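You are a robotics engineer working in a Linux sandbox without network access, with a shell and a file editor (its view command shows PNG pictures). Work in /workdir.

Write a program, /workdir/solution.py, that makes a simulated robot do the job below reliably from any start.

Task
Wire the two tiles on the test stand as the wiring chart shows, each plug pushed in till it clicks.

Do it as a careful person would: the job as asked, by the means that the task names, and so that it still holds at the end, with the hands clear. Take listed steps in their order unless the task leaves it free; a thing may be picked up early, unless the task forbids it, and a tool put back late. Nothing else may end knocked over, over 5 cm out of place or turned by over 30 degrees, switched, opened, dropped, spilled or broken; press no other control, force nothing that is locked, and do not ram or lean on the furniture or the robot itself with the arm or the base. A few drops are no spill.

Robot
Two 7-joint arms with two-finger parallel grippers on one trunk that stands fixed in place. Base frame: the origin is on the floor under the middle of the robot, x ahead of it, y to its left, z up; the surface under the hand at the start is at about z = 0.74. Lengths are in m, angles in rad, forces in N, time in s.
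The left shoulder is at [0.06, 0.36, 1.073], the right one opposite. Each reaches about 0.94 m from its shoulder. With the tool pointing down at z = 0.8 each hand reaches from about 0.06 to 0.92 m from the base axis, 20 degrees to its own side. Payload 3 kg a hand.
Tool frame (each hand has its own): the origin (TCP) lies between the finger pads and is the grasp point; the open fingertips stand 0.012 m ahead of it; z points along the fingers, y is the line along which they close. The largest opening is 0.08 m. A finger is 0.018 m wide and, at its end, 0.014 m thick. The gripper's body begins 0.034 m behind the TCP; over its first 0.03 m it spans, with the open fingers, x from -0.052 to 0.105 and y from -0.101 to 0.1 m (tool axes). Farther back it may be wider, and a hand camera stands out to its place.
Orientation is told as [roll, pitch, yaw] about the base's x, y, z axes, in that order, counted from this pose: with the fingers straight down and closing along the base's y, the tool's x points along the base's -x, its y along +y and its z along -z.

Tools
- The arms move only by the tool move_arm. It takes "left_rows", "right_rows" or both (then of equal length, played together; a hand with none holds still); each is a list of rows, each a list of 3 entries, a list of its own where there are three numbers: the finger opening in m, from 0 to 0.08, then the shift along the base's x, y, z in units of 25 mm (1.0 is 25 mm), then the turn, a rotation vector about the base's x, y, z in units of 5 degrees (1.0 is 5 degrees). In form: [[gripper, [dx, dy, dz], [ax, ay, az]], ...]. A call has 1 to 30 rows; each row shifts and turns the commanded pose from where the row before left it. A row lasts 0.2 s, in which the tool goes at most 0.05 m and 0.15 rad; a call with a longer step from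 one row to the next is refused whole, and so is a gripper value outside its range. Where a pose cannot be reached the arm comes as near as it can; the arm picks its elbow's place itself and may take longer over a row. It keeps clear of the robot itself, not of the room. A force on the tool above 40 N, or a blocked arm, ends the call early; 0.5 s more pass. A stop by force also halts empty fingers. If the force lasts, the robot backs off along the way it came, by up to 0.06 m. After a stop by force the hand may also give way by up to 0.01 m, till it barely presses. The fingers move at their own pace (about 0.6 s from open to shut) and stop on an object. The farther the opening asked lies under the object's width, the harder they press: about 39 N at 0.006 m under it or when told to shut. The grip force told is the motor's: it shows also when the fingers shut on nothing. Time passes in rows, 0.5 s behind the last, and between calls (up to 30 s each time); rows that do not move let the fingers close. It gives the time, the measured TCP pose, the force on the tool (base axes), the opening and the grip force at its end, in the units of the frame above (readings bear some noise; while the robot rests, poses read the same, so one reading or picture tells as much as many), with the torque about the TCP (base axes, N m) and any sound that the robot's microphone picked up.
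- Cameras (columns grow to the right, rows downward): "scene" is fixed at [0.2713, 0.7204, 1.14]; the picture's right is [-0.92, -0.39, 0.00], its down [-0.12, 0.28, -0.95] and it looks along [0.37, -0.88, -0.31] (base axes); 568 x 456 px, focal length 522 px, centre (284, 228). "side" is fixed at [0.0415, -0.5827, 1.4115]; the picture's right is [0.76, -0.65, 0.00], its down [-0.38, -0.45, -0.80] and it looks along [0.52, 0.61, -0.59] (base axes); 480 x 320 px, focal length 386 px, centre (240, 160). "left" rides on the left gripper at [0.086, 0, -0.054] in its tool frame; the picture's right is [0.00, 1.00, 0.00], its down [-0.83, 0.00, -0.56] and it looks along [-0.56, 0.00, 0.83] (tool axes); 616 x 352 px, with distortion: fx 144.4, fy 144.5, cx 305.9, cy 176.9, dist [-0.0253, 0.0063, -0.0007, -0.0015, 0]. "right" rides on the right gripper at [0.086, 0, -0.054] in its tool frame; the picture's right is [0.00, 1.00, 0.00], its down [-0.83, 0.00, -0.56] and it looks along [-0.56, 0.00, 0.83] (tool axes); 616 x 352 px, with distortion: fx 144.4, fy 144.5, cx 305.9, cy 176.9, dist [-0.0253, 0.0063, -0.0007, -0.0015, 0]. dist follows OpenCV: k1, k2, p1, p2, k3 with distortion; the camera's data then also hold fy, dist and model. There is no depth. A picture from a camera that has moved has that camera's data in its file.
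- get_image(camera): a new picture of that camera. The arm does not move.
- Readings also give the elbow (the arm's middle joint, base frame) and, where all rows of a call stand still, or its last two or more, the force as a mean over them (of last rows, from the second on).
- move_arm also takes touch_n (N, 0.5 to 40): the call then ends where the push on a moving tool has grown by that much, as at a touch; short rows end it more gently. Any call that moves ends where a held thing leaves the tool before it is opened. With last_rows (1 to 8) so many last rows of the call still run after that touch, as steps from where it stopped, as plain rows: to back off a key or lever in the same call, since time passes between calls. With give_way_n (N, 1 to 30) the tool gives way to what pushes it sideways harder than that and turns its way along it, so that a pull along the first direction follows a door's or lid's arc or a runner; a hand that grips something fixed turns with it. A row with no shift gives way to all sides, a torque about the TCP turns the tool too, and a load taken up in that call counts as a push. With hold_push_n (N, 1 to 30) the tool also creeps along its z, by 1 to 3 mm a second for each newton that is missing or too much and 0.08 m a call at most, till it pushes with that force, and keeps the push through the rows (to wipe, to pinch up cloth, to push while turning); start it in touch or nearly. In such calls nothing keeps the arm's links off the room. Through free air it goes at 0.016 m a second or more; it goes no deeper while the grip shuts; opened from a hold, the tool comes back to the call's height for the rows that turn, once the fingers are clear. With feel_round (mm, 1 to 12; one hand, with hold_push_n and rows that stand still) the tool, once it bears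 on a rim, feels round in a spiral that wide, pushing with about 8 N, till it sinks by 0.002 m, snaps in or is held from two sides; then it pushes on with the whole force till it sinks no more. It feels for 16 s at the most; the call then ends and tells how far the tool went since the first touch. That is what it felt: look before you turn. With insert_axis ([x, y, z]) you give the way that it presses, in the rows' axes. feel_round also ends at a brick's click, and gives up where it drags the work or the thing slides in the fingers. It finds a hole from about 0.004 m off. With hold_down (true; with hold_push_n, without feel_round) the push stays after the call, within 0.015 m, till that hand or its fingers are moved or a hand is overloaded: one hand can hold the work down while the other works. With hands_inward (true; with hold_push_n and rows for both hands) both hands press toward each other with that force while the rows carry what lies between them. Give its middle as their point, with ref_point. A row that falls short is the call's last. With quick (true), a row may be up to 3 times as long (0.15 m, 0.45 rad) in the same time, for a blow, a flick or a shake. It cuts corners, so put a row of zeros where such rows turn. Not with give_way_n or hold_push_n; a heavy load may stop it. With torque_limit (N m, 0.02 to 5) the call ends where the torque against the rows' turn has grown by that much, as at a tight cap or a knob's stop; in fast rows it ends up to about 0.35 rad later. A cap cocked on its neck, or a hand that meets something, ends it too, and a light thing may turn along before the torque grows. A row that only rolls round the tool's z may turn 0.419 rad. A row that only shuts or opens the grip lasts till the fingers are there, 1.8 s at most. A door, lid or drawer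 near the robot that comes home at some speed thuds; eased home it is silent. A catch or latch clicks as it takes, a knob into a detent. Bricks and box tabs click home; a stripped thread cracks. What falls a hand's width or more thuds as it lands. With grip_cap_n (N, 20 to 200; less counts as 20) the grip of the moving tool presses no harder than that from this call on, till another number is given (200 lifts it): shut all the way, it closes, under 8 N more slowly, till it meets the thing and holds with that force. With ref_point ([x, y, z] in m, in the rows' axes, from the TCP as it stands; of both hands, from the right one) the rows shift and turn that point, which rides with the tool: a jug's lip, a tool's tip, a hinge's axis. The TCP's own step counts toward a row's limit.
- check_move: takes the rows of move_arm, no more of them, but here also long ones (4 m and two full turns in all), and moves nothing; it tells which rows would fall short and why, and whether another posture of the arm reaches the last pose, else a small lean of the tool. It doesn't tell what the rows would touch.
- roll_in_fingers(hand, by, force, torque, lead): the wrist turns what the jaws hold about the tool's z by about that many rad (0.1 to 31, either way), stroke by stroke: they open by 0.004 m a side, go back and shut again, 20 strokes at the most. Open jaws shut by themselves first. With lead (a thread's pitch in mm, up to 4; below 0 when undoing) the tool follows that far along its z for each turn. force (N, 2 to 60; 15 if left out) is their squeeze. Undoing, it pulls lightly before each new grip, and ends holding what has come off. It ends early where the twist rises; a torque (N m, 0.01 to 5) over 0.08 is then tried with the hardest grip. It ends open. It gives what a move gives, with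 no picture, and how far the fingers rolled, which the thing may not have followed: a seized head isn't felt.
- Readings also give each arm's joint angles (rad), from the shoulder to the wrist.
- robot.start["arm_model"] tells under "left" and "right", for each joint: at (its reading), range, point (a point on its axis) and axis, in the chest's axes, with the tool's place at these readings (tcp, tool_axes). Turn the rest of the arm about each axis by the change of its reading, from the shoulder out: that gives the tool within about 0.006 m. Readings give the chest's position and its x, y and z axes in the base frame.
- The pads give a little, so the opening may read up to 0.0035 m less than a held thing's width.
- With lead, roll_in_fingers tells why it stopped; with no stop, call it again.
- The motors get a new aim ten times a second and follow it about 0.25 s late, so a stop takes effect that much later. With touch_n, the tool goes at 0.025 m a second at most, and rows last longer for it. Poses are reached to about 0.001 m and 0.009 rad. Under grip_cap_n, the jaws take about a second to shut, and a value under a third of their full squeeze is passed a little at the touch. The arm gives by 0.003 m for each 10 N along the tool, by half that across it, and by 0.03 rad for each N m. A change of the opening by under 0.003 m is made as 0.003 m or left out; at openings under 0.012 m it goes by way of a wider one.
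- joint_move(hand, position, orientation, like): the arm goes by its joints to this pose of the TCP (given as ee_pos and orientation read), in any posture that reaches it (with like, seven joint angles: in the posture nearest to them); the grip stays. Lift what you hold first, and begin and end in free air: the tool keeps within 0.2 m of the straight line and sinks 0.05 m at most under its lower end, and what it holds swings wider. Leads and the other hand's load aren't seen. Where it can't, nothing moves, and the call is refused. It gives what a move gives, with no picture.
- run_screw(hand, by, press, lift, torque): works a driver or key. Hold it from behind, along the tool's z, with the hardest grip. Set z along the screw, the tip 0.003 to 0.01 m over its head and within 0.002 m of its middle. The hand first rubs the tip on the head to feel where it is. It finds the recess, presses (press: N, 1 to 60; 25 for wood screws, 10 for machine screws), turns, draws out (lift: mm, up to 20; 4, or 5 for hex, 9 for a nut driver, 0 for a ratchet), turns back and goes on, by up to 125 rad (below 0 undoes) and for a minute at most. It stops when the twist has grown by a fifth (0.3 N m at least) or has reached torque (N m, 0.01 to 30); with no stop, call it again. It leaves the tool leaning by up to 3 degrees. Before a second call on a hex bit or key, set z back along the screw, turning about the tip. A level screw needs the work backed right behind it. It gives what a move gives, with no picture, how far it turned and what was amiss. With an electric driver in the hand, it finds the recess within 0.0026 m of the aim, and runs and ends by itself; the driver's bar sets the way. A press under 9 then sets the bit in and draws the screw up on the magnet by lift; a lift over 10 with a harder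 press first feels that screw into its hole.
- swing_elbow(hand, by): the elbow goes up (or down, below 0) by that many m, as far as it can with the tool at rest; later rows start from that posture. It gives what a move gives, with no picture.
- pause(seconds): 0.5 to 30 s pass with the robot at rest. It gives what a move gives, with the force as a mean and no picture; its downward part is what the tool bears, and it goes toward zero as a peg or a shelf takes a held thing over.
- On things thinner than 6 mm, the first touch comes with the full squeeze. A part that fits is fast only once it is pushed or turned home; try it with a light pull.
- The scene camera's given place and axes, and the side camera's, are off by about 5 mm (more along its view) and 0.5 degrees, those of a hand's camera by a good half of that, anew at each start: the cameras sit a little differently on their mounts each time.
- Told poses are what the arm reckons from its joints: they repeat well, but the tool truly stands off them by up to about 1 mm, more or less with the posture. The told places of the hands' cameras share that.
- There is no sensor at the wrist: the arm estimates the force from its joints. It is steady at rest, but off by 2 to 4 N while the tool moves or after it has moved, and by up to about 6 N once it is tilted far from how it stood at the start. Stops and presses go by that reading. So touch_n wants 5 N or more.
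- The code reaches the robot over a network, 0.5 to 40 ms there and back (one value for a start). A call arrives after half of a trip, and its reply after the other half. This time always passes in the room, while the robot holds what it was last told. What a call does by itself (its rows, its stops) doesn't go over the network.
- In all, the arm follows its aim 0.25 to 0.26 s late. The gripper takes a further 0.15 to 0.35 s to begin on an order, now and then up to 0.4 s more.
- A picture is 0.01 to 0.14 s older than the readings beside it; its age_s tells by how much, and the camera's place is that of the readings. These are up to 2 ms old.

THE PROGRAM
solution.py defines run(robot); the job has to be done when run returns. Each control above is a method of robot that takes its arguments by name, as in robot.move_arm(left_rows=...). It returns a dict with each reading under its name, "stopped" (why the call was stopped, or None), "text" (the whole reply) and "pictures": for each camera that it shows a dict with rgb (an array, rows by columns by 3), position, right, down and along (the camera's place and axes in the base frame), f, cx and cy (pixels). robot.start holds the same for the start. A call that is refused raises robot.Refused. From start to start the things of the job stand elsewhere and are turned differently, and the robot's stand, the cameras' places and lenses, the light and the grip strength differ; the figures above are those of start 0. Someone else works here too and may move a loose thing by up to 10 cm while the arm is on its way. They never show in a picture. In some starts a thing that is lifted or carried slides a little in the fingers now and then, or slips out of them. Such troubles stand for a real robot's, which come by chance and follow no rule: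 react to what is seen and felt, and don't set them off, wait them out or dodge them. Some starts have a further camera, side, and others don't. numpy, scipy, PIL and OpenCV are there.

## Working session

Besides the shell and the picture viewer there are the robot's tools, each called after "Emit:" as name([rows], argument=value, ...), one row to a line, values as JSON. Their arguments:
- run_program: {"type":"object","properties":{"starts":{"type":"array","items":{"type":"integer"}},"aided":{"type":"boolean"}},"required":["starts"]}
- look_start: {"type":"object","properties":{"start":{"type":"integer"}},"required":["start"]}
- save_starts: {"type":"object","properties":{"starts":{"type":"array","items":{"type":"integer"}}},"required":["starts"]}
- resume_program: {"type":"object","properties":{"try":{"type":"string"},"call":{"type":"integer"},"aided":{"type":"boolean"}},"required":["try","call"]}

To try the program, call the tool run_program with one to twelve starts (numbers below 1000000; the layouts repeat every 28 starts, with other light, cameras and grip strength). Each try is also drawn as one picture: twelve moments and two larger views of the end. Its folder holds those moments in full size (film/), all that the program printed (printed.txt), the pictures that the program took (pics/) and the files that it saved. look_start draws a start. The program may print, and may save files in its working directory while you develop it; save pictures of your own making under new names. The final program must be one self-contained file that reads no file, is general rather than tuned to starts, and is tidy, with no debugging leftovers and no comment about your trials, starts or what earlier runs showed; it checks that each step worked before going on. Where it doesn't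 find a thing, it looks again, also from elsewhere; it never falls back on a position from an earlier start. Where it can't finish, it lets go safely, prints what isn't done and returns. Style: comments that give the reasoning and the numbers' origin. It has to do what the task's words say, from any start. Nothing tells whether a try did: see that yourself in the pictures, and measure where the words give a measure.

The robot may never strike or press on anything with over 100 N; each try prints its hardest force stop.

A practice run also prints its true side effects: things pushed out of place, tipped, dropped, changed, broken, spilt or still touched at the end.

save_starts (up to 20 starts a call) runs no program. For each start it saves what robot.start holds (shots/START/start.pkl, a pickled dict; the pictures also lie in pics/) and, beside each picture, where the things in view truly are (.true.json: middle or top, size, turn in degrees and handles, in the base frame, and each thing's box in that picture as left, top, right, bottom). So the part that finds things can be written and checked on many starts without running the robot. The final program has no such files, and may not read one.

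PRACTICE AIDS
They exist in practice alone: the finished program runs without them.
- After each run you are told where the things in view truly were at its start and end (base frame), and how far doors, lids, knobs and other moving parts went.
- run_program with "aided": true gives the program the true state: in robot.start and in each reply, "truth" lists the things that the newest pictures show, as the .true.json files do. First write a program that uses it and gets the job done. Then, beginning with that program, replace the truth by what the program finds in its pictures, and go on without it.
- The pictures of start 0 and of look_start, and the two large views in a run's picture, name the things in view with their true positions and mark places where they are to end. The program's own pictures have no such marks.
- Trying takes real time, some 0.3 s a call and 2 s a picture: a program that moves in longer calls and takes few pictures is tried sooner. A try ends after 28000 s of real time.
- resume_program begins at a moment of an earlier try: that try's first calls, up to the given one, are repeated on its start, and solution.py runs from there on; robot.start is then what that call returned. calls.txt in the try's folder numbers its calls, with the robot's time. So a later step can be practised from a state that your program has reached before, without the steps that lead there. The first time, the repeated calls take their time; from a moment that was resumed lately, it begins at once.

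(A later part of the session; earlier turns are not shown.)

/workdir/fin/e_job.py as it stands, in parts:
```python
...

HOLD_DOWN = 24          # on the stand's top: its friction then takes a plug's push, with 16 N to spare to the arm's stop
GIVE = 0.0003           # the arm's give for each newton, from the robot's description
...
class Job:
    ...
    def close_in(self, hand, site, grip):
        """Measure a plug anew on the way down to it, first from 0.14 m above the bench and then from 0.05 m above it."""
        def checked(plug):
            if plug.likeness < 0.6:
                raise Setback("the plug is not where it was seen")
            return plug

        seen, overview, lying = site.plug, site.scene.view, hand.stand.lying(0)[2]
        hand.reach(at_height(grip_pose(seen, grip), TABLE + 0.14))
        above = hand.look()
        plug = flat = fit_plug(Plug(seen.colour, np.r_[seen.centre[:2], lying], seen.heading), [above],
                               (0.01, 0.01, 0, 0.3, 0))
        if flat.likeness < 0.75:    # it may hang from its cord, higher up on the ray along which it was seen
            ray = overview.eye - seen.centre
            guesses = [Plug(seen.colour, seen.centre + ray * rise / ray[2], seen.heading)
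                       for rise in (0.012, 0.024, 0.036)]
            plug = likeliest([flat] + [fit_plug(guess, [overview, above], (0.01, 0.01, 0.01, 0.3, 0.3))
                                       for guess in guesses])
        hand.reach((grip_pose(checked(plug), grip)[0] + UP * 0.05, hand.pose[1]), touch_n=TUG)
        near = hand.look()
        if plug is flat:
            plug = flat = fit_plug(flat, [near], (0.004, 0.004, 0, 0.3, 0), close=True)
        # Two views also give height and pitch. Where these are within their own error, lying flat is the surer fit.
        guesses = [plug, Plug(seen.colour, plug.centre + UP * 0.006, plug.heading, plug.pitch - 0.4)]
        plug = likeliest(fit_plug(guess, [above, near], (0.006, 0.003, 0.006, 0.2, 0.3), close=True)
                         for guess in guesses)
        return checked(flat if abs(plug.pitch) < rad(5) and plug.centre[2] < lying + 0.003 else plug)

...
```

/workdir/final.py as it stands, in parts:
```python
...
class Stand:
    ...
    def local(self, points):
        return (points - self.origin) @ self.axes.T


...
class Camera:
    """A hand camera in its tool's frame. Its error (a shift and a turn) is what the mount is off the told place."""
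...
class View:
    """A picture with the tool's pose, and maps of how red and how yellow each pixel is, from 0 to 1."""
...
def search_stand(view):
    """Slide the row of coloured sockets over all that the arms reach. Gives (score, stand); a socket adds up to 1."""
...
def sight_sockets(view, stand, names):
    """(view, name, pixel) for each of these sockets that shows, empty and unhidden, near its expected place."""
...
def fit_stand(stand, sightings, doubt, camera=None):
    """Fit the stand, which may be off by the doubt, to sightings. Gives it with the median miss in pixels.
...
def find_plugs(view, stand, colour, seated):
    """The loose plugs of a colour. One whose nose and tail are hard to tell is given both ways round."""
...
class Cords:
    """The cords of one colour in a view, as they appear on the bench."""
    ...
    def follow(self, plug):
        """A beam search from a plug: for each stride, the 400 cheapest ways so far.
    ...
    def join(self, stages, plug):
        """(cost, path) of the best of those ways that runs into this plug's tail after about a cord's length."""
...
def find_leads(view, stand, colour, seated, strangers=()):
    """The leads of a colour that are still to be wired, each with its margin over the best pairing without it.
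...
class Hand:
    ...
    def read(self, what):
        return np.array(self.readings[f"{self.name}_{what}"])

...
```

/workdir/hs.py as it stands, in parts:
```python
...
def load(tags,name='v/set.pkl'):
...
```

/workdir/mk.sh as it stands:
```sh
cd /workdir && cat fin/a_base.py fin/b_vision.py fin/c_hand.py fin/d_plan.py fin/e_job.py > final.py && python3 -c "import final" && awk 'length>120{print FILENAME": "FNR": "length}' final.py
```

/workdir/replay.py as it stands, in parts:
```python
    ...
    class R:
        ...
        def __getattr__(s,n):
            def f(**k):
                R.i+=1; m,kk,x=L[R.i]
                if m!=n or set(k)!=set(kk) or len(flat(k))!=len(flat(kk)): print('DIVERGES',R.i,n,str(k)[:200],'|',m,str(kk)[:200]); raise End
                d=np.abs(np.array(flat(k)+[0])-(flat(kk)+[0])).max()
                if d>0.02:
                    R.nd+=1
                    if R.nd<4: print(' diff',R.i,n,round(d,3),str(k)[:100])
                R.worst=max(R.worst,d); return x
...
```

```bash
cd /workdir; sed -i "s/print(' diff',R.i,n,round(d,3),str(k)\[:100\])/print(' diff',R.i,n,round(d,3),str(k)[-110:],'| OLD',str(kk)[-110:])/" replay.py; OMP_NUM_THREADS=1 python3 replay.py runs/019_start3 runs/019_start13 | cut -c1-400
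```

```text
 diff 84 joint_move 0.168 5036, 1.0063926034927777], 'orientation': [1.3877787807814457e-17, -0.47123889803846875, 0.12581911493736486]} | OLD 287, 0.40783009970470174, 0.8570847756952032], 'orientation': [0.0, -0.4014257279586957, 0.12581911493736483]}
 diff 85 move_arm 0.397 .012744706401728312, -1.0060000000000002], [0.0735871342045065, -0.37322066662748216, 0.005392237581728776]]]} | OLD .012744706401728312, -1.0060000000000002], [0.02355837788928574, 0.02363771078586894, 0.004474784196305795]]]}
 diff 91 move_arm 0.796  -0.4701052889906103]], [np.float64(0.0281), [0.0, 0.0, -1.0000000000000009], [0.0, 0.0, 0.0]]], 'touch_n': 9} | OLD -0.46846118289886424]], [np.float64(0.0281), [0.0, 0.0, -1.0000000000000009], [0.0, 0.0, 0.0]]], 'touch_n': 9}
DIVERGES 93 move_arm {'left_rows': [[0, [0.0, 0.0, 1.4013333333333344], [0.0, 0.0, 0.0]], [0, [0.0, 0.0, 1.40133333333333], [0.0, 0.0, 0.0]], [0, [0.0, 0.0, 1.4013333333333344], [0.0, 0.0, 0.0]], [0, [0.0, 0.0, 0.0], [0.0 | move_arm {'left_rows': [[0, [0.0, 0.0, 1.4013333333333344], [0.0, 0.0, 0.0]], [0, [0.0, 0.0, 1.40133333333333], [0.0, 0.0, 0.0]], [0, [0.0, 0.0, 1.4013333333333344], [0.0, 0.0,
runs/019_start3 93 445 worst 0.795603408698081 3 12s
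 diff 129 joint_move 0.217 5, 0.09650595796159375, 0.5948121056529636], 'orientation': [0.0, -0.47123889803846875, 0.052975239258953526]} | OLD 647, 0.18788208128140216, 0.4078305414331406], 'orientation': [0.0, -0.4014257279586959, 0.05297523925895353]}
 diff 130 move_arm 0.399 007859845401487764, -1.0040000000000004], [0.01083303131510335, -0.40815720474573247, 0.006476031055336678]]]} | OLD 859845401487764, -1.0040000000000004], [-0.010112657440309512, -0.008706075596189668, 0.006847353470236385]]]}
 diff 136 move_arm 0.798 , 0.3488218851555389]], [np.float64(0.0281), [0.0, 0.0, -1.0000000000000009], [0.0, 0.0, 0.0]]], 'touch_n': 9} | OLD , 0.3497065949544485]], [np.float64(0.0281), [0.0, 0.0, -1.0000000000000009], [0.0, 0.0, 0.0]]], 'touch_n': 9}
DIVERGES 150 move_arm {'right_rows': [[0, [0.20864191073453053, 0.003868966774464022, -0.7724918941726289], [0.018527655863167486, -0.35686736365318433, 0.018641178320611317]], [0, [0.20864191073453053, 0.00386896677446402 | move_arm {'right_rows': [[0, [0.4393245385921585, 0.01056028726054592, -1.46060887497252], [-0.06322460774197615, 0.07995435641149294, 0.03913449768914028]], [0, [0.1587041369
DIVERGES 151 move_arm {'left_rows': [[0, [0.0, 0.0, 1.2360000000000015], [0.0, 0.0, 0.0]], [0, [0.0, 0.0, 1.235999999999997], [0.0, 0.0, 0.0]], [0, [0.0, 0.0, 1.2360000000000015], [0.0, 0.0, 0.0]]]} | move_arm {'right_rows': [[0, [-0.0019713245040753336, -0.017117386848183314, -0.008608874972524383], [-0.0264351870783393, -0.042646948372935894, -0.07783342814030972]]]}
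DIVERGES 152 move_arm {'right_rows': [[0, [0.013634219394629277, 0.007211983357089391, -0.011999999999998678], [0.045522859170101126, -0.7823570296151773, 0.031170980216304007]]], 'touch_n': 18} | move_arm {'right_rows': [[0, [0.04959504278242655, 0.006350726841022206, 0.0], [0.0, 0.0, 0.0]], [0, [0.04959504278242655, 0.006350726841022206, 0.0], [0.0, 0.0, 0.0]], [0, [0.04959504278242655, 0.006350
runs/019_start13 152 368 worst 0.7982330256930932 5 13s
```

```bash
cd /workdir; sed -n '950p;1164p' final.py
python3 - <<'E'
p='fin/e_job.py'; s=open(p).read()
s=s.replace("HOLD_DOWN = 24          # on the stand's top: its friction then takes a plug's push, with 16 N to spare to the arm's stop","HOLD_DOWN = 24          # on the stand's top: its friction then takes a plug's push, and the arm's stop is 16 N away")
s=s.replace('"""Measure a plug anew on the way down to it, first from 0.14 m above the bench and then from 0.05 m above it."""','"""Measure a plug anew on the way down to it, from 0.14 m above the bench and from 0.05 m above the plug."""')
open(p,'w').write(s)
E
sh mk.sh; cp solution.py old/solution_dev019.py; cp final.py solution.py
```

```text
HOLD_DOWN = 24          # on the stand's top: its friction then takes a plug's push, with 16 N to spare to the arm's stop
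        """Measure a plug anew on the way down to it, first from 0.14 m above the bench and then from 0.05 m above it."""
```

Emit:
run_program(starts=[28,29,30,31])

```text
start 28: the program ran to its end; ended at 562 s after 387 calls; force stops 0; side effects: none; picture: runs/020_start28/film.png
truly, at the start (base frame, m): power lead middle [0.429, 0.149, 0.743]; power plug middle [0.491, 0.235, 0.747], turned -63.0 degrees; power plug middle [0.535, 0.149, 0.747], turned -63.0 degrees; data lead middle [0.515, 0.081, 0.743]; data plug middle [0.609, 0.141, 0.747], turned -88.0 degrees; data plug middle [0.612, 0.045, 0.747], turned -88.0 degrees; data lead middle [0.504, -0.097, 0.743]; data plug middle [0.604, -0.056, 0.747], turned -94.0 degrees; data plug middle [0.597, -0.152, 0.747], turned -94.0 degrees; power lead middle [0.516, -0.362, 0.743]; power plug middle [0.585, -0.282, 0.747], turned -68.0 degrees; power plug middle [0.621, -0.371, 0.747], turned -68.0 degrees; tile test stand middle [0.731, -0.058, 0.801], turned -97.0 degrees; thumb nut middle [0.59, 0.418, 0.747], turned -90.0 degrees; thumb nut middle [0.52, 0.418, 0.747], turned -90.0 degrees; buzzer middle [0.59, 0.48, 0.753], turned -90.0 degrees
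truly, at the end (base frame, m): power lead middle [0.61, 0.051, 0.789]; power plug middle [0.679, -0.006, 0.802], turned -100.0 degrees; power plug middle [0.695, 0.108, 0.802], turned -96.0 degrees; data lead middle [0.612, 0.067, 0.785]; data plug middle [0.704, 0.169, 0.802], turned -95.0 degrees; data plug middle [0.676, -0.05, 0.802], turned -99.0 degrees; data lead middle [0.592, -0.04, 0.785]; data plug middle [0.689, 0.046, 0.802], turned -96.0 degrees; data plug middle [0.663, -0.147, 0.802], turned -98.0 degrees; power lead middle [0.588, -0.128, 0.784]; power plug middle [0.653, -0.208, 0.802], turned -99.0 degrees; power plug middle [0.669, -0.094, 0.802], turned -97.0 degrees; thumb nut middle [0.52, 0.418, 0.747], turned -90.0 degrees; controller card middle [0.518, 0.48, 0.747], turned -90.0 degrees; buzzer middle [0.59, 0.48, 0.753], turned -90.0 degrees; thumb nut middle [0.59, 0.418, 0.747], turned -90.0 degrees
tile A 5V - driver 5V A: no red lead was found
All four leads clicked home.

start 29: the program ran to its end; ended at 567 s after 384 calls; force stops 0; side effects: none; picture: runs/020_start29/film.png
truly, at the start (base frame, m): power lead middle [0.525, 0.283, 0.743]; power plug middle [0.631, 0.283, 0.747], turned -117.0 degrees; power plug middle [0.588, 0.198, 0.747], turned -117.0 degrees; data lead middle [0.449, -0.023, 0.744]; data plug middle [0.554, 0.003, 0.747], turned -102.0 degrees; data plug middle [0.533, -0.091, 0.747], turned -103.0 degrees; data lead middle [0.5, -0.08, 0.743]; data plug middle [0.606, -0.062, 0.747], turned -107.0 degrees; data plug middle [0.579, -0.154, 0.747], turned -107.0 degrees; power lead middle [0.501, -0.25, 0.743]; power plug middle [0.607, -0.262, 0.747], turned -123.0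 degrees; power plug middle [0.554, -0.342, 0.747], turned -123.0 degrees; tile test stand middle [0.742, -0.008, 0.801], turned -83.0 degrees; thumb nut middle [0.52, 0.418, 0.747], turned -90.0 degrees
truly, at the end (base frame, m): power lead middle [0.594, 0.081, 0.791]; power plug middle [0.681, 0.029, 0.802], turned -84.0 degrees; power plug middle [0.667, 0.143, 0.802], turned -81.0 degrees; data lead middle [0.598, 0.086, 0.782]; data plug middle [0.662, 0.205, 0.802], turned -82.0 degrees; data plug middle [0.687, -0.014, 0.802], turned -86.0 degrees; data lead middle [0.603, -0.024, 0.786]; data plug middle [0.676, 0.082, 0.802], turned -82.0 degrees; data plug middle [0.698, -0.112, 0.802], turned -84.0 degrees; power lead middle [0.621, -0.11, 0.785]; power plug middle [0.704, -0.173, 0.802], turned -85.0 degrees; power plug middle [0.69, -0.059, 0.802], turned -83.0 degrees; thumb nut middle [0.52, 0.418, 0.747], turned -90.0 degrees; controller card middle [0.518, 0.48, 0.747], turned -90.0 degrees; buzzer middle [0.59, 0.48, 0.753], turned -90.0 degrees; thumb nut middle [0.59, 0.418, 0.747], turned -90.0 degrees
All four leads clicked home.

start 30: the program ran to its end; ended at 727 s after 467 calls; force stops 0; side effects: none; picture: runs/020_start30/film.png
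truly, at the start (base frame, m): power lead middle [0.432, 0.231, 0.743]; power plug middle [0.49, 0.32, 0.747], turned -60.0 degrees; power plug middle [0.538, 0.237, 0.747], turned -60.0 degrees; data lead middle [0.474, 0.104, 0.743]; data plug middle [0.571, 0.15, 0.747], turned -91.0 degrees; data plug middle [0.57, 0.054, 0.747], turned -91.0 degrees; data lead middle [0.4, 0.02, 0.744]; data plug middle [0.496, 0.07, 0.747], turned -89.0 degrees; data plug middle [0.497, -0.026, 0.747], turned -89.0 degrees; power lead middle [0.592, -0.31, 0.743]; power plug middle [0.68, -0.252, 0.747], turned -83.0 degrees; power plug middle [0.691, -0.347, 0.747], turned -83.0 degrees; thumb nut middle [0.54, 0.468, 0.747], turned -90.0 degrees; thumb nut middle [0.47, 0.468, 0.747], turned -90.0 degrees; tile test stand middle [0.68, 0.042, 0.801], turned -85.0 degrees; buzzer middle [0.54, 0.53, 0.753], turned -90.0 degrees
truly, at the end (base frame, m): power lead middle [0.544, 0.139, 0.786]; power plug middle [0.619, 0.081, 0.803], turned 94.0 degrees; power plug middle [0.608, 0.195, 0.801], turned 101.0 degrees; data lead middle [0.54, 0.141, 0.778]; data plug middle [0.605, 0.257, 0.802], turned -83.0 degrees; data plug middle [0.625, 0.038, 0.802], turned -87.0 degrees; data lead middle [0.543, 0.031, 0.779]; data plug middle [0.616, 0.134, 0.802], turned -84.0 degrees; data plug middle [0.633, -0.06, 0.802], turned -87.0 degrees; power lead middle [0.585, -0.033, 0.797]; power plug middle [0.637, -0.122, 0.802], turned -86.0 degrees; power plug middle [0.627, -0.007, 0.801], turned 71.0 degrees; thumb nut middle [0.47, 0.468, 0.747], turned -90.0 degrees; thumb nut middle [0.54, 0.468, 0.747], turned -90.0 degrees; controller card middle [0.468, 0.53, 0.747],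 turned -90.0 degrees; buzzer middle [0.54, 0.53, 0.753], turned -90.0 degrees
tile A 5V - driver 5V A: the plug sits askew in the fingers
All four leads clicked home.

start 31: the program ran to its end; ended at 657 s after 445 calls; force stops 0; side effects: none; picture: runs/020_start31/film.png
truly, at the start (base frame, m): power lead middle [0.535, 0.086, 0.744]; power plug middle [0.625, 0.144, 0.747], turned -83.0 degrees; power plug middle [0.634, 0.048, 0.747], turned -83.0 degrees; data lead middle [0.608, 0.081, 0.743]; data plug middle [0.7, 0.138, 0.747], turned -85.0 degrees; data plug middle [0.709, 0.042, 0.747], turned -85.0 degrees; data lead middle [0.603, -0.106, 0.743]; data plug middle [0.699, -0.061, 0.747], turned -92.0 degrees; data plug middle [0.7, -0.157, 0.747], turned -92.0 degrees; power lead middle [0.608, -0.141, 0.744]; power plug middle [0.71, -0.111, 0.747], turned -99.0 degrees; power plug middle [0.692, -0.205, 0.747], turned -102.0 degrees; thumb nut middle [0.62, 0.418, 0.747], turned -90.0 degrees; tile test stand middle [0.811, -0.065, 0.801], turned -91.0 degrees; thumb nut middle [0.69, 0.418, 0.747], turned -90.0 degrees; controller card middle [0.618, 0.48, 0.747], turned -90.0 degrees
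truly, at the end (base frame, m): power lead middle [0.665, 0.042, 0.782]; power plug middle [0.758, 0.097, 0.802], turned -91.0 degrees; power plug middle [0.754, -0.019, 0.802], turned -91.0 degrees; data lead middle [0.684, 0.05, 0.777]; data plug middle [0.761, 0.158, 0.802], turned -90.0 degrees; data plug middle [0.756, -0.063, 0.802], turned -93.0 degrees; data lead middle [0.673, -0.062, 0.781]; data plug middle [0.758, 0.034, 0.802], turned -91.0 degrees; data plug middle [0.754, -0.161, 0.802], turned -93.0 degrees; power lead middle [0.661, -0.163, 0.784]; power plug middle [0.754, -0.107, 0.802], turned -91.0 degrees; power plug middle [0.751, -0.223, 0.802], turned -91.0 degrees; thumb nut middle [0.62, 0.418, 0.747], turned -90.0 degrees; controller card middle [0.618, 0.48, 0.747], turned -90.0 degrees; sign surround middle [0.53, 0.585, 0.752], turned -90.0 degrees; red dot matrix block middle [0.618, 0.545, 0.747], turned -80.0 degrees
All four leads clicked home.
```

```bash
cd /workdir; ls runs/020_start30 runs/020_start30/film; ls runs/020_start30/pics | wc -l; cat runs/020_start30/printed.txt; head -20 runs/020_start30/calls.txt; cat chk.py; ls shots | head -50; ls shots/3 shots/3/pics
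```

```text
runs/020_start30:
calls.txt
film
film.png
pics
printed.txt
solution.py

runs/020_start30/film:
00_0s.png
01_24s.png
02_62s.png
03_83s.png
04_111s.png
05_160s.png
06_205s.png
07_301s.png
08_376s.png
09_467s.png
10_661s.png
11_727s.png
134
tile A 5V - driver 5V A: the plug sits askew in the fingers
All four leads clicked home.
1 2.0 s joint_move
2 3.8 s joint_move
3 4.6 s move_arm
4 4.6 s get_image
5 6.0 s joint_move
6 6.7 s move_arm
7 7.5 s move_arm
8 7.5 s get_image
9 8.4 s move_arm
10 9.2 s move_arm
11 9.2 s get_image
12 10.8 s move_arm
13 11.5 s move_arm
14 11.5 s get_image
15 12.9 s move_arm
16 13.6 s move_arm
17 13.6 s get_image
18 14.8 s move_arm
19 15.5 s move_arm
20 15.5 s get_image
import sys,pickle,numpy as np,collections
U={"AI":-222,"A5":-160,"AO":-98,"5A":-44,"DA":0,"5B":44,"BI":98,"B5":160,"BO":222}
WANT={frozenset(x) for x in(("AI","DA"),("AO","BI"),("A5","5A"),("5B","B5"))}
for run in sys.argv[1:]:
    L=pickle.load(open(run+'/log.pkl','rb')); c=[k for n,k,r in L if n=='tag' and k[0]=='cal'][-1]; o,h=c[4],c[5]
    got=set(); ds=[]
    for r in [r for n,k,r in L if n=='get_image'][-2:]:
        leads=[]
        for t in r.get('truth',[]):
            if t['name'].endswith('lead'): leads.append([])
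            elif t['name'].endswith('plug') and leads:
                p=(np.array(t['centre'])-o)*1e3; u=p@[np.sin(h),-np.cos(h),0]; d=-p@[np.cos(h),np.sin(h),0]
                n=min(U,key=lambda n:abs(U[n]-u)); ok=abs(U[n]-u)<5 and abs(p[2])<4 and d<17; leads[-1].append(n if ok else '?'); ds.append(round(d))
        got|={frozenset(l) for l in leads if len(l)==2}
    C=collections.Counter(k[0] if k[0]!='push' else 'push'+'-+'[k[1]] for n,k,r in L if n=='tag')
    st=sum(1 for n,k,r in L[1:] if n!='tag' and r.get('stopped') and '40 N' in r['stopped'] or n!='tag' and 'passed its limit' in (r.get('stopped') or ''))
    print(run[5:],'OK ' if got==WANT else 'BAD %s'%[sorted(g) for g in got],'d',(min(ds),max(ds)) if ds else '',sum(n!='tag' for n,k,r in L),{k:C[k] for k in('SETBACK','push-','shift','rake','drag','tug','refused') if C[k]},'stops %d'%st if st else '')
0
1
10
11
12
13
14
15
16
17
18
19
2
20
21
22
23
24
25
26
27
3
4
5
6
7
8
9
shots/3:
pics
start.pkl

shots/3/pics:
000_left.json
000_left.png
000_left.true.json
000_right.json
000_right.png
000_right.true.json
000_scene.json
000_scene.png
000_scene.true.json
000_side.json
000_side.png
000_side.true.json
```

View /workdir/runs/020_start30/film.png

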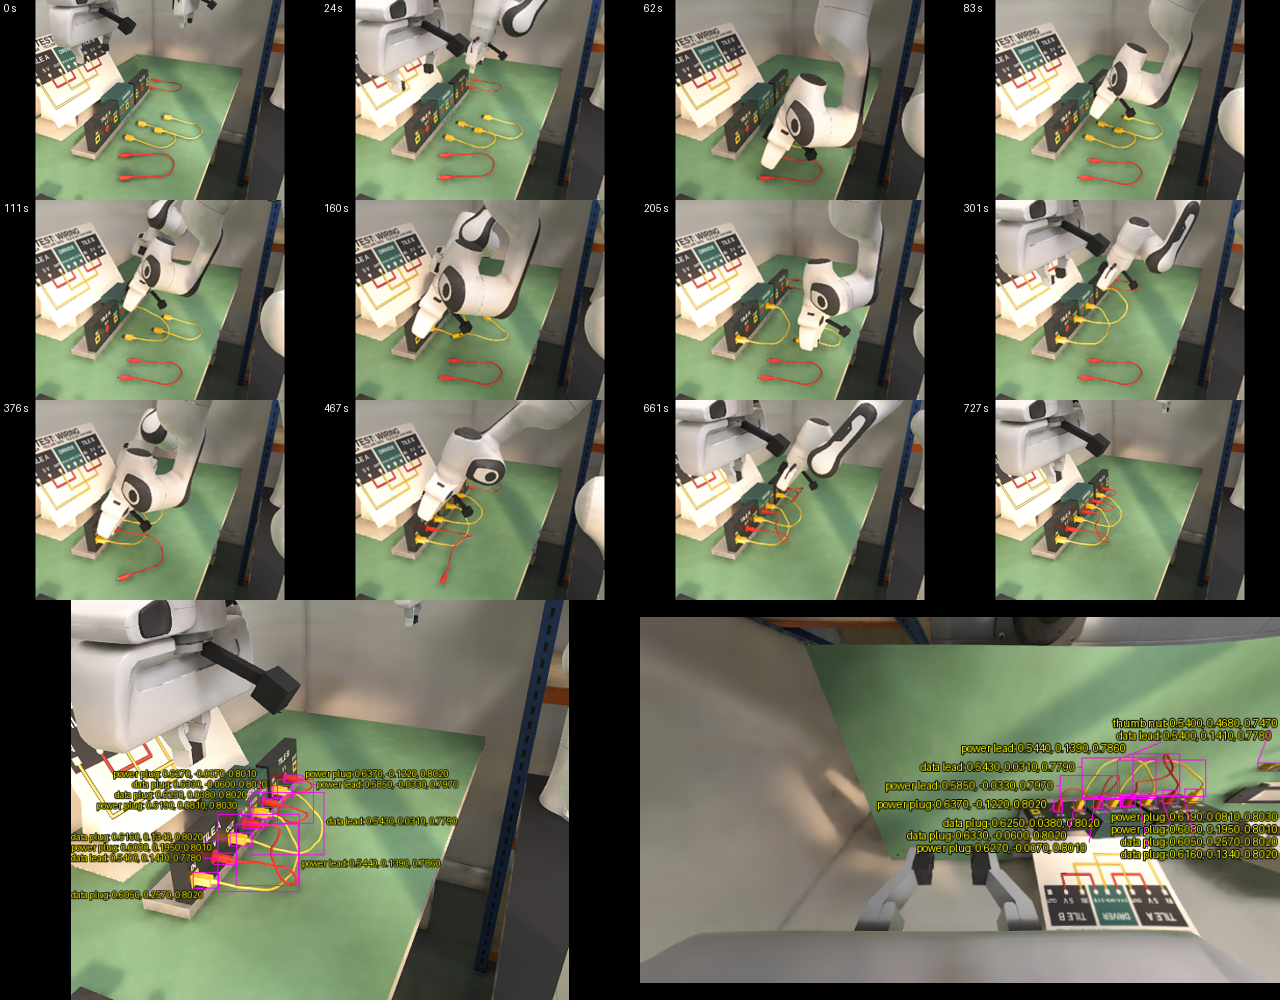

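```bash
cd /workdir; cat shots/3/pics/000_scene.true.json | head -c 1500; echo; python3 - <<'E'
import pickle,numpy as np,cv2,json
import final as F
tiles=[]
for s in range(28):
    S=pickle.load(open(f'shots/{s}/start.pkl','rb'))
    T=json.load(open(f'shots/{s}/pics/000_scene.true.json'))
    img=S['pictures']['scene']['rgb']
    tiles.append(cv2.resize(img[20:340,0:300],(225,240)))
rows=[np.hstack(tiles[i:i+7]) for i in range(0,28,7)]
cv2.imwrite('v/charts.png',np.vstack(rows)[...,::-1])
E
```

```text
{"time_s": 0.0, "things": [{"name": "power lead", "centre": [0.535, 0.086, 0.744], "corners": [[0.612, 0.045, 0.748], [0.603, 0.142, 0.747], [0.492, 0.118, 0.742], [0.503, 0.042, 0.743]], "top_z": 0.749, "box": [176, 274, 258, 316]}, {"name": "power plug", "centre": [0.625, 0.144, 0.747], "size": [0.014, 0.014, 0.048], "yaw": -83.0, "tilt": 90, "foot_top_z": [0.74, 0.754], "box": [241, 267, 267, 278]}, {"name": "power plug", "centre": [0.634, 0.048, 0.747], "size": [0.014, 0.014, 0.048], "yaw": -83.0, "tilt": 88, "foot_top_z": [0.739, 0.756], "box": [257, 294, 284, 305]}, {"name": "data lead", "centre": [0.608, 0.081, 0.743], "corners": [[0.685, 0.04, 0.747], [0.676, 0.136, 0.747], [0.565, 0.114, 0.742], [0.576, 0.038, 0.742]], "top_z": 0.747, "box": [220, 270, 301, 312]}, {"name": "data plug", "centre": [0.7, 0.138, 0.747], "size": [0.016, 0.014, 0.051], "yaw": -85.0, "tilt": 90, "foot_top_z": [0.74, 0.754], "box": [282, 263, 309, 275]}, {"name": "data plug", "centre": [0.709, 0.042, 0.747], "size": [0.016, 0.014, 0.051], "yaw": -85.0, "tilt": 90, "foot_top_z": [0.74, 0.754], "box": [301, 289, 330, 303]}, {"name": "data lead", "centre": [0.603, -0.106, 0.743], "corners": [[0.676, -0.156, 0.747], [0.675, -0.06, 0.747], [0.563, -0.069, 0.742], [0.564, -0.142, 0.742]], "top_z":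 0.747, "box": [235, 332, 332, 387]}, {"name": "data plug", "centre": [0.699, -0.061, 0.747], "size": [0.016, 0.014, 0.051], "yaw": -92.0, "tilt": 90, "foot_top_z": [0.74, 0.754], "box": [311, 325, 344, 3
```

View /workdir/v/charts.png

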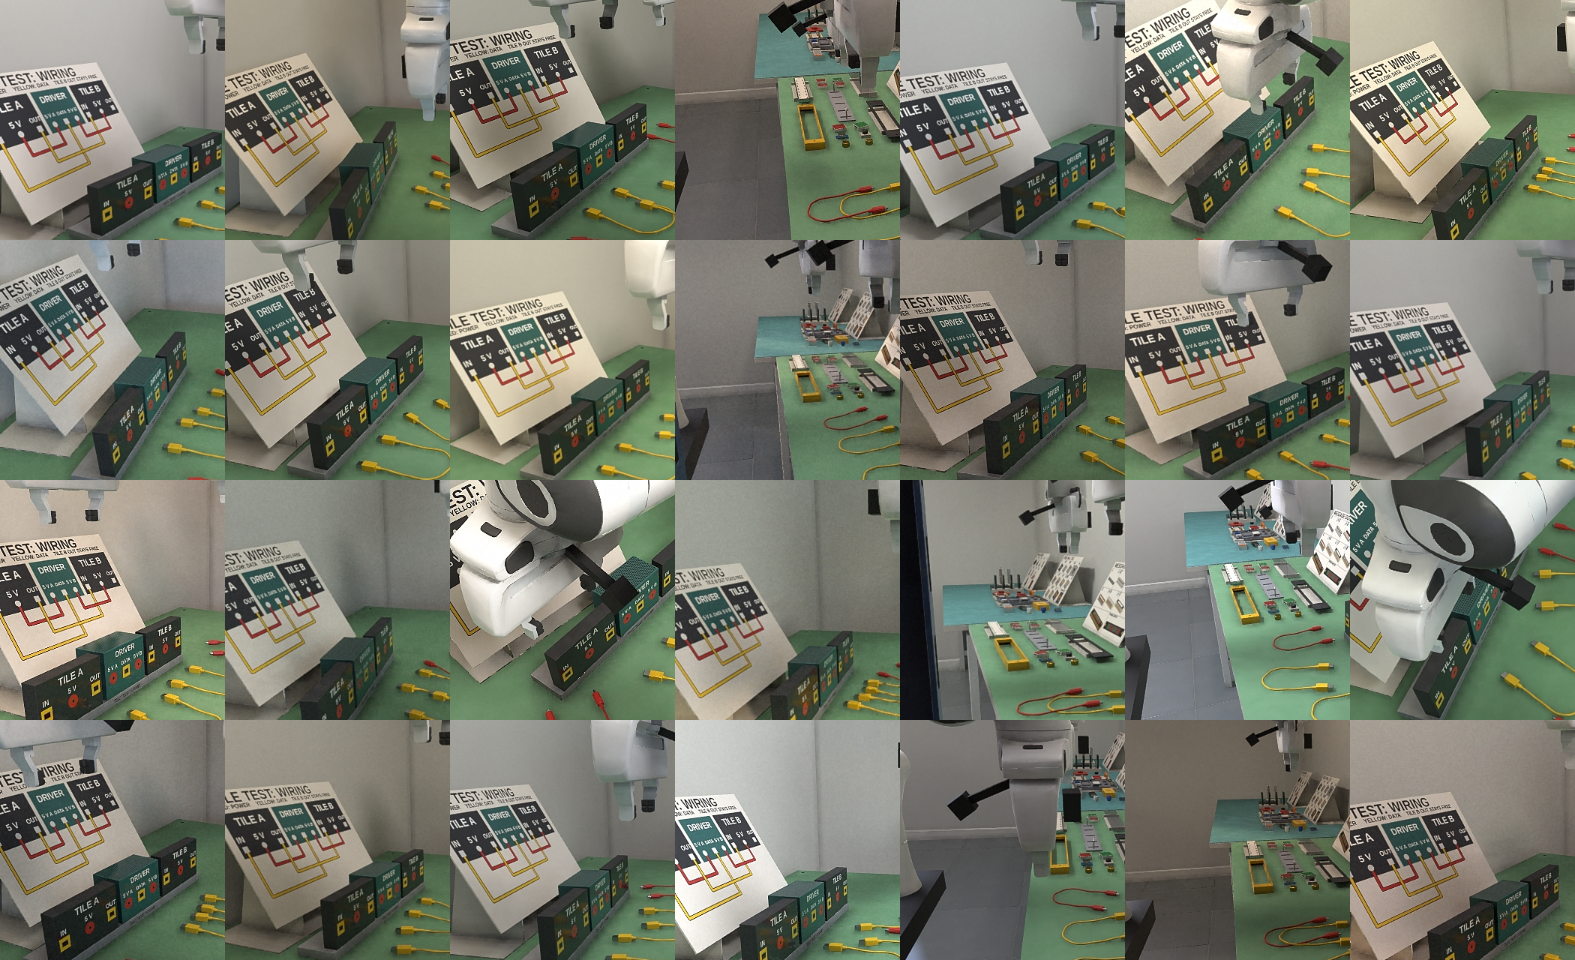

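```bash
cd /workdir; python3 - <<'E'
import pickle,numpy as np,cv2,json,glob
tiles=[]
for s in (3,10,16,18,19,20,25,26):
    run=sorted(glob.glob(f'runs/01[789]_start{s}'))[-1]
    p=sorted(glob.glob(run+'/pics/*_left.png'))
    p=[x for x in p if not x.split('/')[-1].startswith('000')][0]
    im=cv2.imread(p)[::-1,::-1]
    tiles.append(cv2.resize(im[0:200,120:500],None,fx=1.1,fy=1.1))
cv2.imwrite('v/charts2.png',np.vstack([np.hstack(tiles[:4]),np.hstack(tiles[4:])]))
E
ls runs/020_start28/pics | grep png | tr '\n' ' '; grep -n "" runs/020_start28/calls.txt | awk '{printf "%s %s %s; ", $1,$2,$4}' | cut -c1-1 >/dev/null; cat runs/020_start28/pics/$(ls runs/020_start28/pics | grep json | sed -n 20p)
```

```text
000_left.png 000_right.png 000_scene.png 000_side.png 004_left.png 009_left.png 012_left.png 016_left.png 019_left.png 022_left.png 026_left.png 033_right.png 036_right.png 040_right.png 043_right.png 046_right.png 050_right.png 056_left.png 061_left.png 065_left.png 071_left.png 104_left.png 110_right.png 114_right.png 120_right.png 151_right.png 156_right.png 159_right.png 165_right.png 195_right.png 201_left.png 204_left.png 210_left.png 240_left.png 243_left.png 246_left.png 250_left.png 253_left.png 256_left.png 259_left.png 263_left.png 267_left.png 270_left.png 276_left.png 303_left.png 308_left.png 311_left.png 317_left.png 344_right.png 348_right.png 352_right.png 357_right.png 385_right.png 390_right.png 393_right.png 398_right.png 426_left.png 430_right.png {"position": [0.5033, 0.1352, 0.8158], "right": [-0.0694, 0.9976, 0.0031], "down": [0.482, 0.0308, 0.8757], "along": [0.8734, 0.0623, -0.4829], "f": 144.4, "cx": 305.9, "cy": 176.9, "fy": 144.5, "dist": [-0.0253, 0.0063, -0.0007, -0.0015, 0], "model": "radial", "age_s": 0.021}
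```

View /workdir/v/charts2.png

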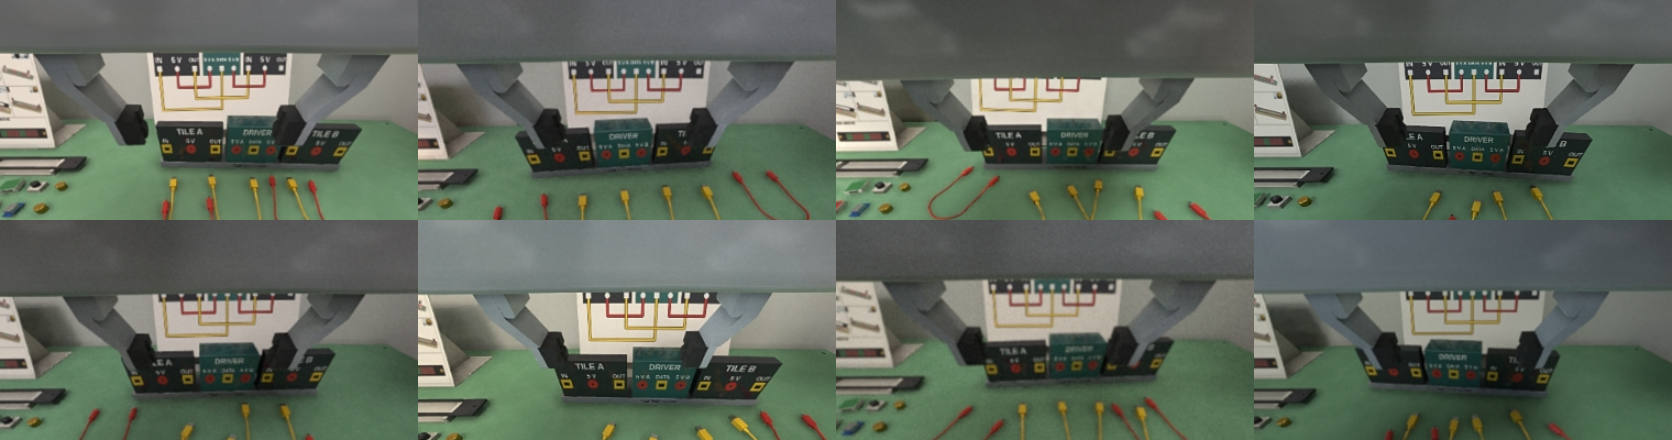

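```bash
cd /workdir; cat > mp.py <<'E'
import sys,cv2,glob,numpy as np
run,cols,sc=sys.argv[1],int(sys.argv[2]),float(sys.argv[3]); T=[]
for n in sys.argv[4:]:
    p=glob.glob(f'{run}/pics/{int(n):03d}_*.png')[0]; im=cv2.resize(cv2.imread(p)[::-1,::-1],None,fx=sc,fy=sc,interpolation=cv2.INTER_CUBIC)
    cv2.putText(im,p.split('/')[-1][:-4],(5,20),0,0.6,(255,255,255),2); T.append(im)
while len(T)%cols: T.append(T[0]*0)
cv2.imwrite('v/m.png',np.vstack([np.hstack(T[i:i+cols]) for i in range(0,len(T),cols)]))
E
python3 mp.py runs/020_start28 2 1.3 240 243 246 250 253 256 259 263
```

```text
(no output)
```

View /workdir/v/m.png

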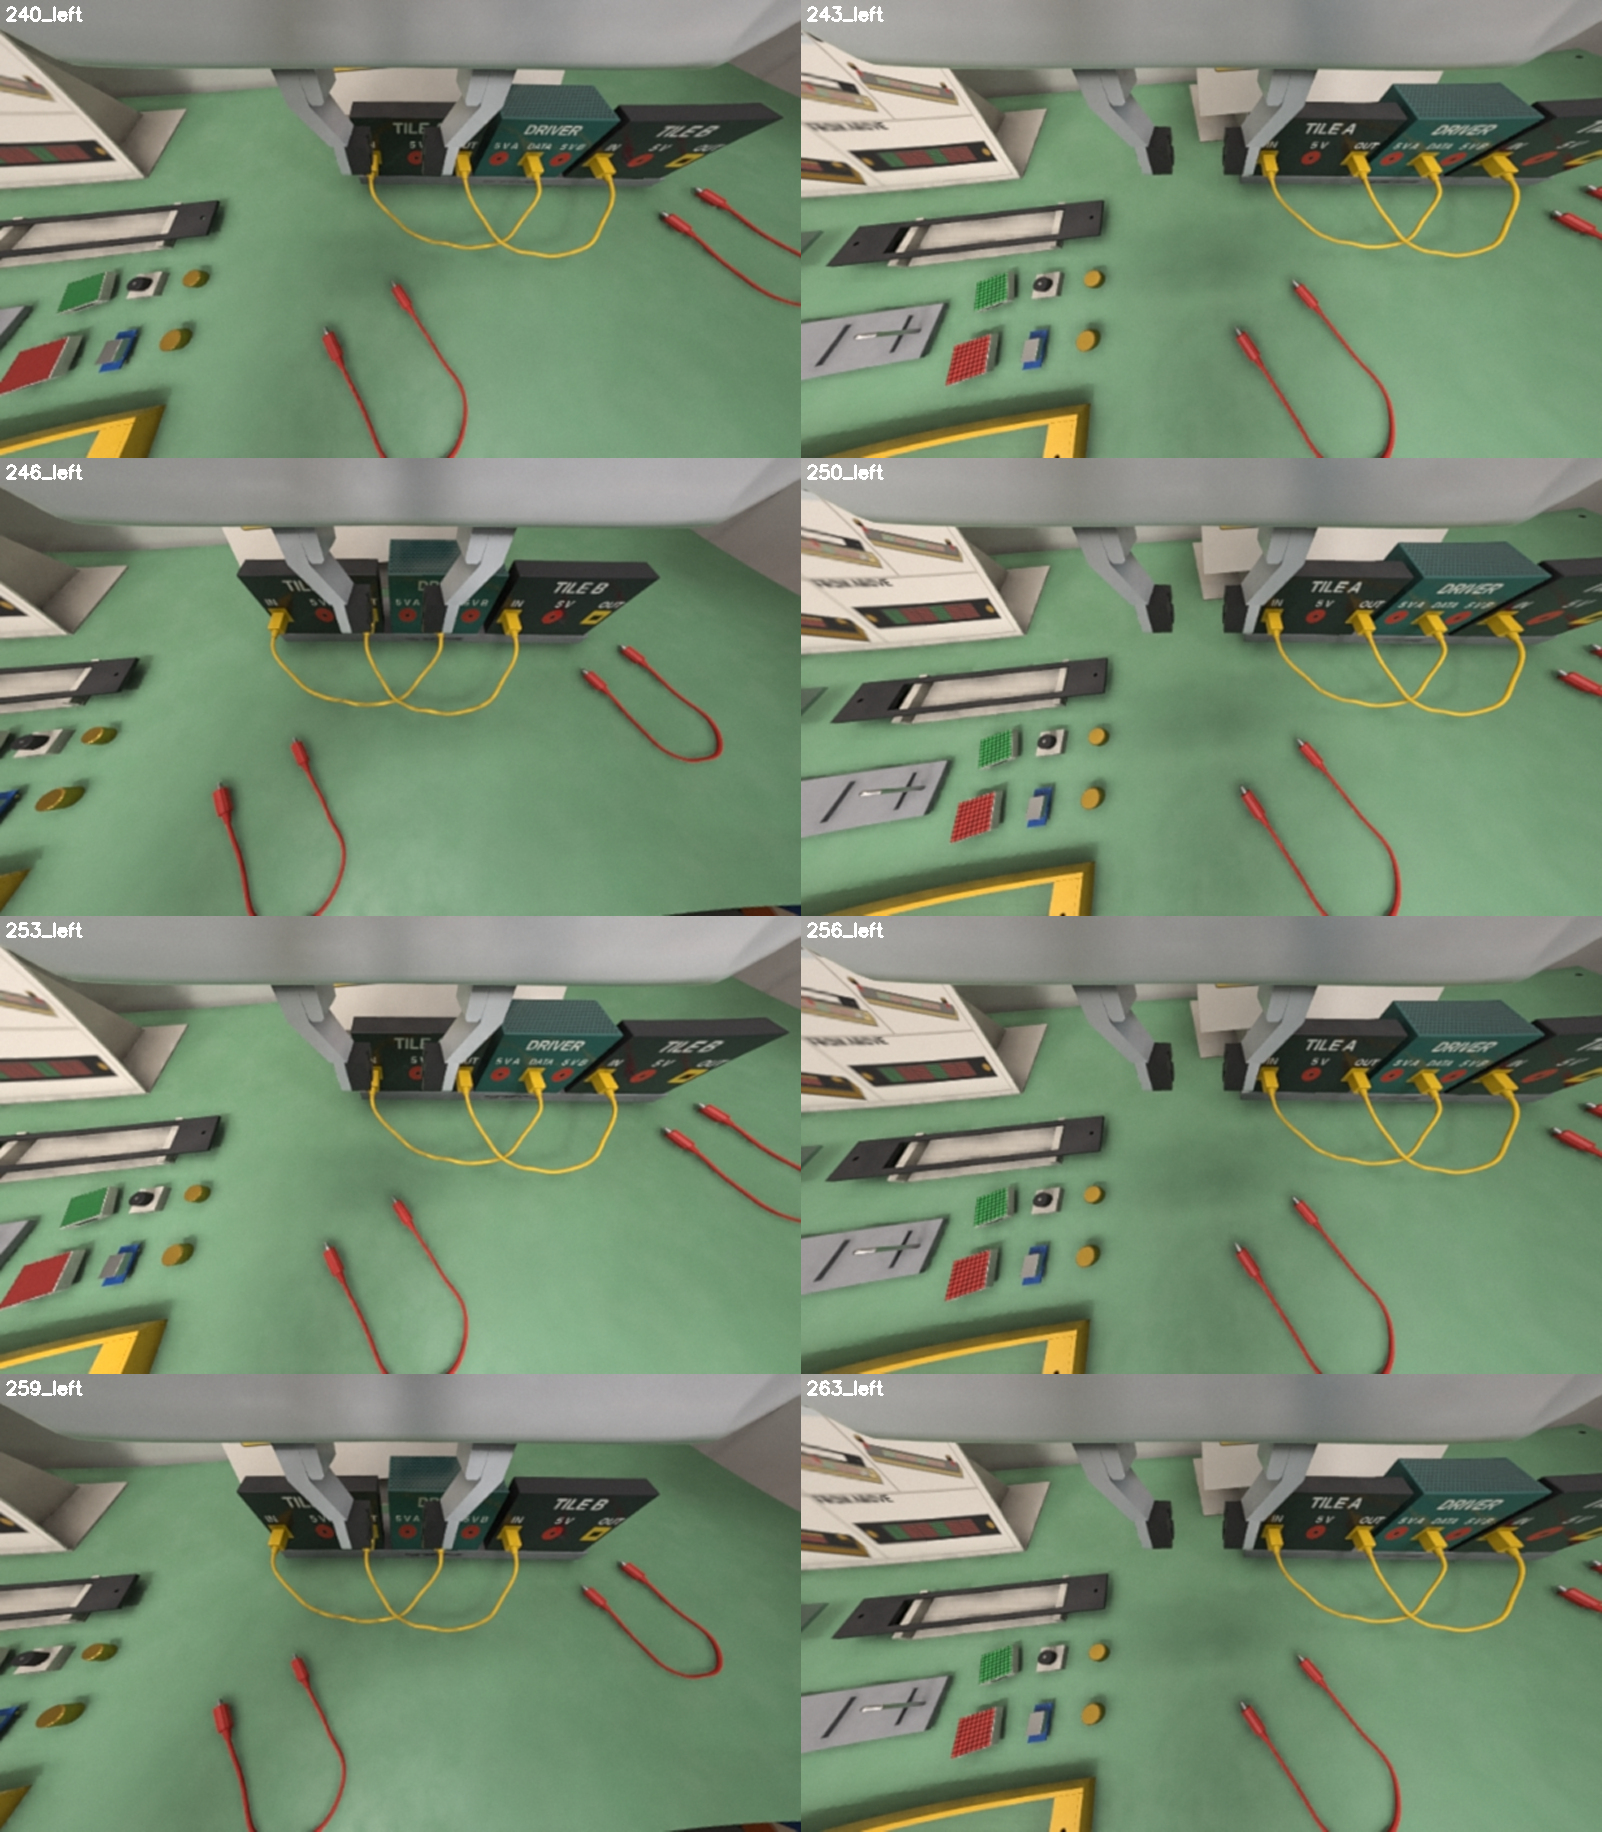

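```bash
cd /workdir; cat > off.py <<'E'
import json,glob,cv2,numpy as np,final as F
np.set_printoptions(precision=3,suppress=True,linewidth=200)
def pic(run,n):
    p=glob.glob(f'{run}/pics/{n:03d}_*.png'); p=[x for x in p if 'left' in x or 'right' in x][0] if n else p
    return load(p)
def load(p):
    d=json.load(open(p[:-3]+'json')); d['rgb']=cv2.imread(p)[...,::-1].copy(); d['hand']=p[:-4].split('_')[-1]; return d
A=np.array([[0,1,0],[-0.83,0,-0.56],[-0.56,0,0.83]]); A=F.Rotation.from_matrix(A).as_matrix(); P=np.array([0.086,0,-0.054])
def tool(d):
    axes=F.Rotation.from_matrix([d['right'],d['down'],d['along']]).as_matrix(); R=axes.T@A
    return np.array(d['position'])-R@P,R
class Run:
    def __init__(s,run):
        s.run=run; s.cam={}; s.stand={}
        for h in('left','right'):
            d=load(f'{run}/pics/000_{h}.png'); s.cam[h]=F.Camera(d,tool(d))
        s.ns=sorted({int(p.split('/')[-1].split('_')[0]) for p in glob.glob(run+'/pics/*.png')}-{0})
        _,st=F.search_stand(s.view(s.ns[0]))
        for h in('left','right'):
            V=[s.view(n) for n in s.ns[1:13] if pic(run,n)['hand']==h]; t=st
            for k in range(3):
                t,m=F.fit_stand(t,[x for v in (V if k else V[:2]) for x in F.sight_sockets(v,t,F.SOCKETS)],0.02,s.cam[h] if k else None)
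            s.stand[h]=t
    def view(s,n):
        d=pic(s.run,n); return F.View(d['rgb'],s.cam[d['hand']],tool(d))
E
cat > d1.py <<'E'
from off import *
R=Run('runs/020_start28'); st=R.stand['left']; print(st.origin,st.heading)
seated={"tile A IN","driver DATA","tile A OUT","tile B IN"}
for n in (240,243,246,250,253,256,259,263):
    v=R.view(n); P=F.find_plugs(v,st,'red',seated)
    print(n,[(st.local(p.centre)[:2],round(np.degrees(p.heading)),round(p.likeness,2)) for p in P])
    C=F.Cords(v,'red')
    for p in P:
        s=C.follow(p); print('   ',[round(C.join(s,q)[0]) for q in P if q is not p])
    print('  leads',[(round(l.cost),round(l.margin)) for l in F.find_leads(v,st,'red',seated)])
E
OMP_NUM_THREADS=1 python3 d1.py
```

```text
[ 0.689 -0.052  0.802] -0.12755562468266873
240 [(array([-0.26 ,  0.232]), 27, np.float64(0.97)), (array([-0.18 ,  0.178]), 27, np.float64(1.08))]
    [178]
    [87]
  leads []
243 [(array([-0.26 ,  0.232]), 27, np.float64(1.08)), (array([-0.18 ,  0.178]), 26, np.float64(1.0)), (array([-0.576,  0.241]), -31, np.float64(1.02)), (array([-0.574,  0.251]), -131, np.float64(1.06))]
    [180, 315, 288]
    [80, 212, 231]
    [295, 344, 197]
    [377, 408, 219]
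  leads []
246 [(array([-0.26 ,  0.232]), 28, np.float64(1.02)), (array([-0.181,  0.178]), 28, np.float64(0.97)), (array([0.242, 0.072]), 21, np.float64(1.03)), (array([-0.257,  0.236]), -151, np.float64(0.86))]
    [172, 261, 180]
    [87, 309, 126]
    [320, 273, 354]
    [240, 243, 416]
  leads []
250 [(array([-0.259,  0.232]), 27, np.float64(1.04)), (array([-0.18 ,  0.178]), 26, np.float64(0.99)), (array([-0.576,  0.24 ]), -31, np.float64(1.02)), (array([-0.578,  0.251]), 151, np.float64(1.05))]
    [185, 316, 270]
    [85, 227, 198]
    [299, 348, 200]
    [179, 207, 235]
  leads []
253 [(array([-0.26 ,  0.232]), 28, np.float64(0.97)), (array([-0.18 ,  0.178]), 27, np.float64(1.1))]
    [186]
    [87]
  leads []
256 [(array([-0.26 ,  0.232]), 27, np.float64(1.06)), (array([-0.18 ,  0.178]), 26, np.float64(0.99)), (array([-0.574,  0.25 ]), -132, np.float64(1.05)), (array([-0.581,  0.243]), 49, np.float64(1.02))]
    [185, 282, 280]
    [86, 232, 182]
    [371, 400, 232]
    [234, 281, 203]
  leads []
259 [(array([-0.26 ,  0.232]), 28, np.float64(1.02)), (array([-0.181,  0.178]), 28, np.float64(0.96)), (array([0.242, 0.073]), 21, np.float64(1.01)), (array([-0.257,  0.236]), -152, np.float64(0.91))]
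    [187, 284, 182]
    [90, 312, 128]
    [318, 271, 353]
    [239, 245, 422]
  leads []
263 [(array([-0.18 ,  0.178]), 26, np.float64(0.99)), (array([-0.259,  0.232]), 27, np.float64(1.05)), (array([-0.573,  0.25 ]), -131, np.float64(1.05)), (array([-0.58 ,  0.243]), 49, np.float64(1.02))]
    [88, 235, 186]
    [186, 287, 284]
    [409, 378, 229]
    [297, 250, 202]
  leads []
```

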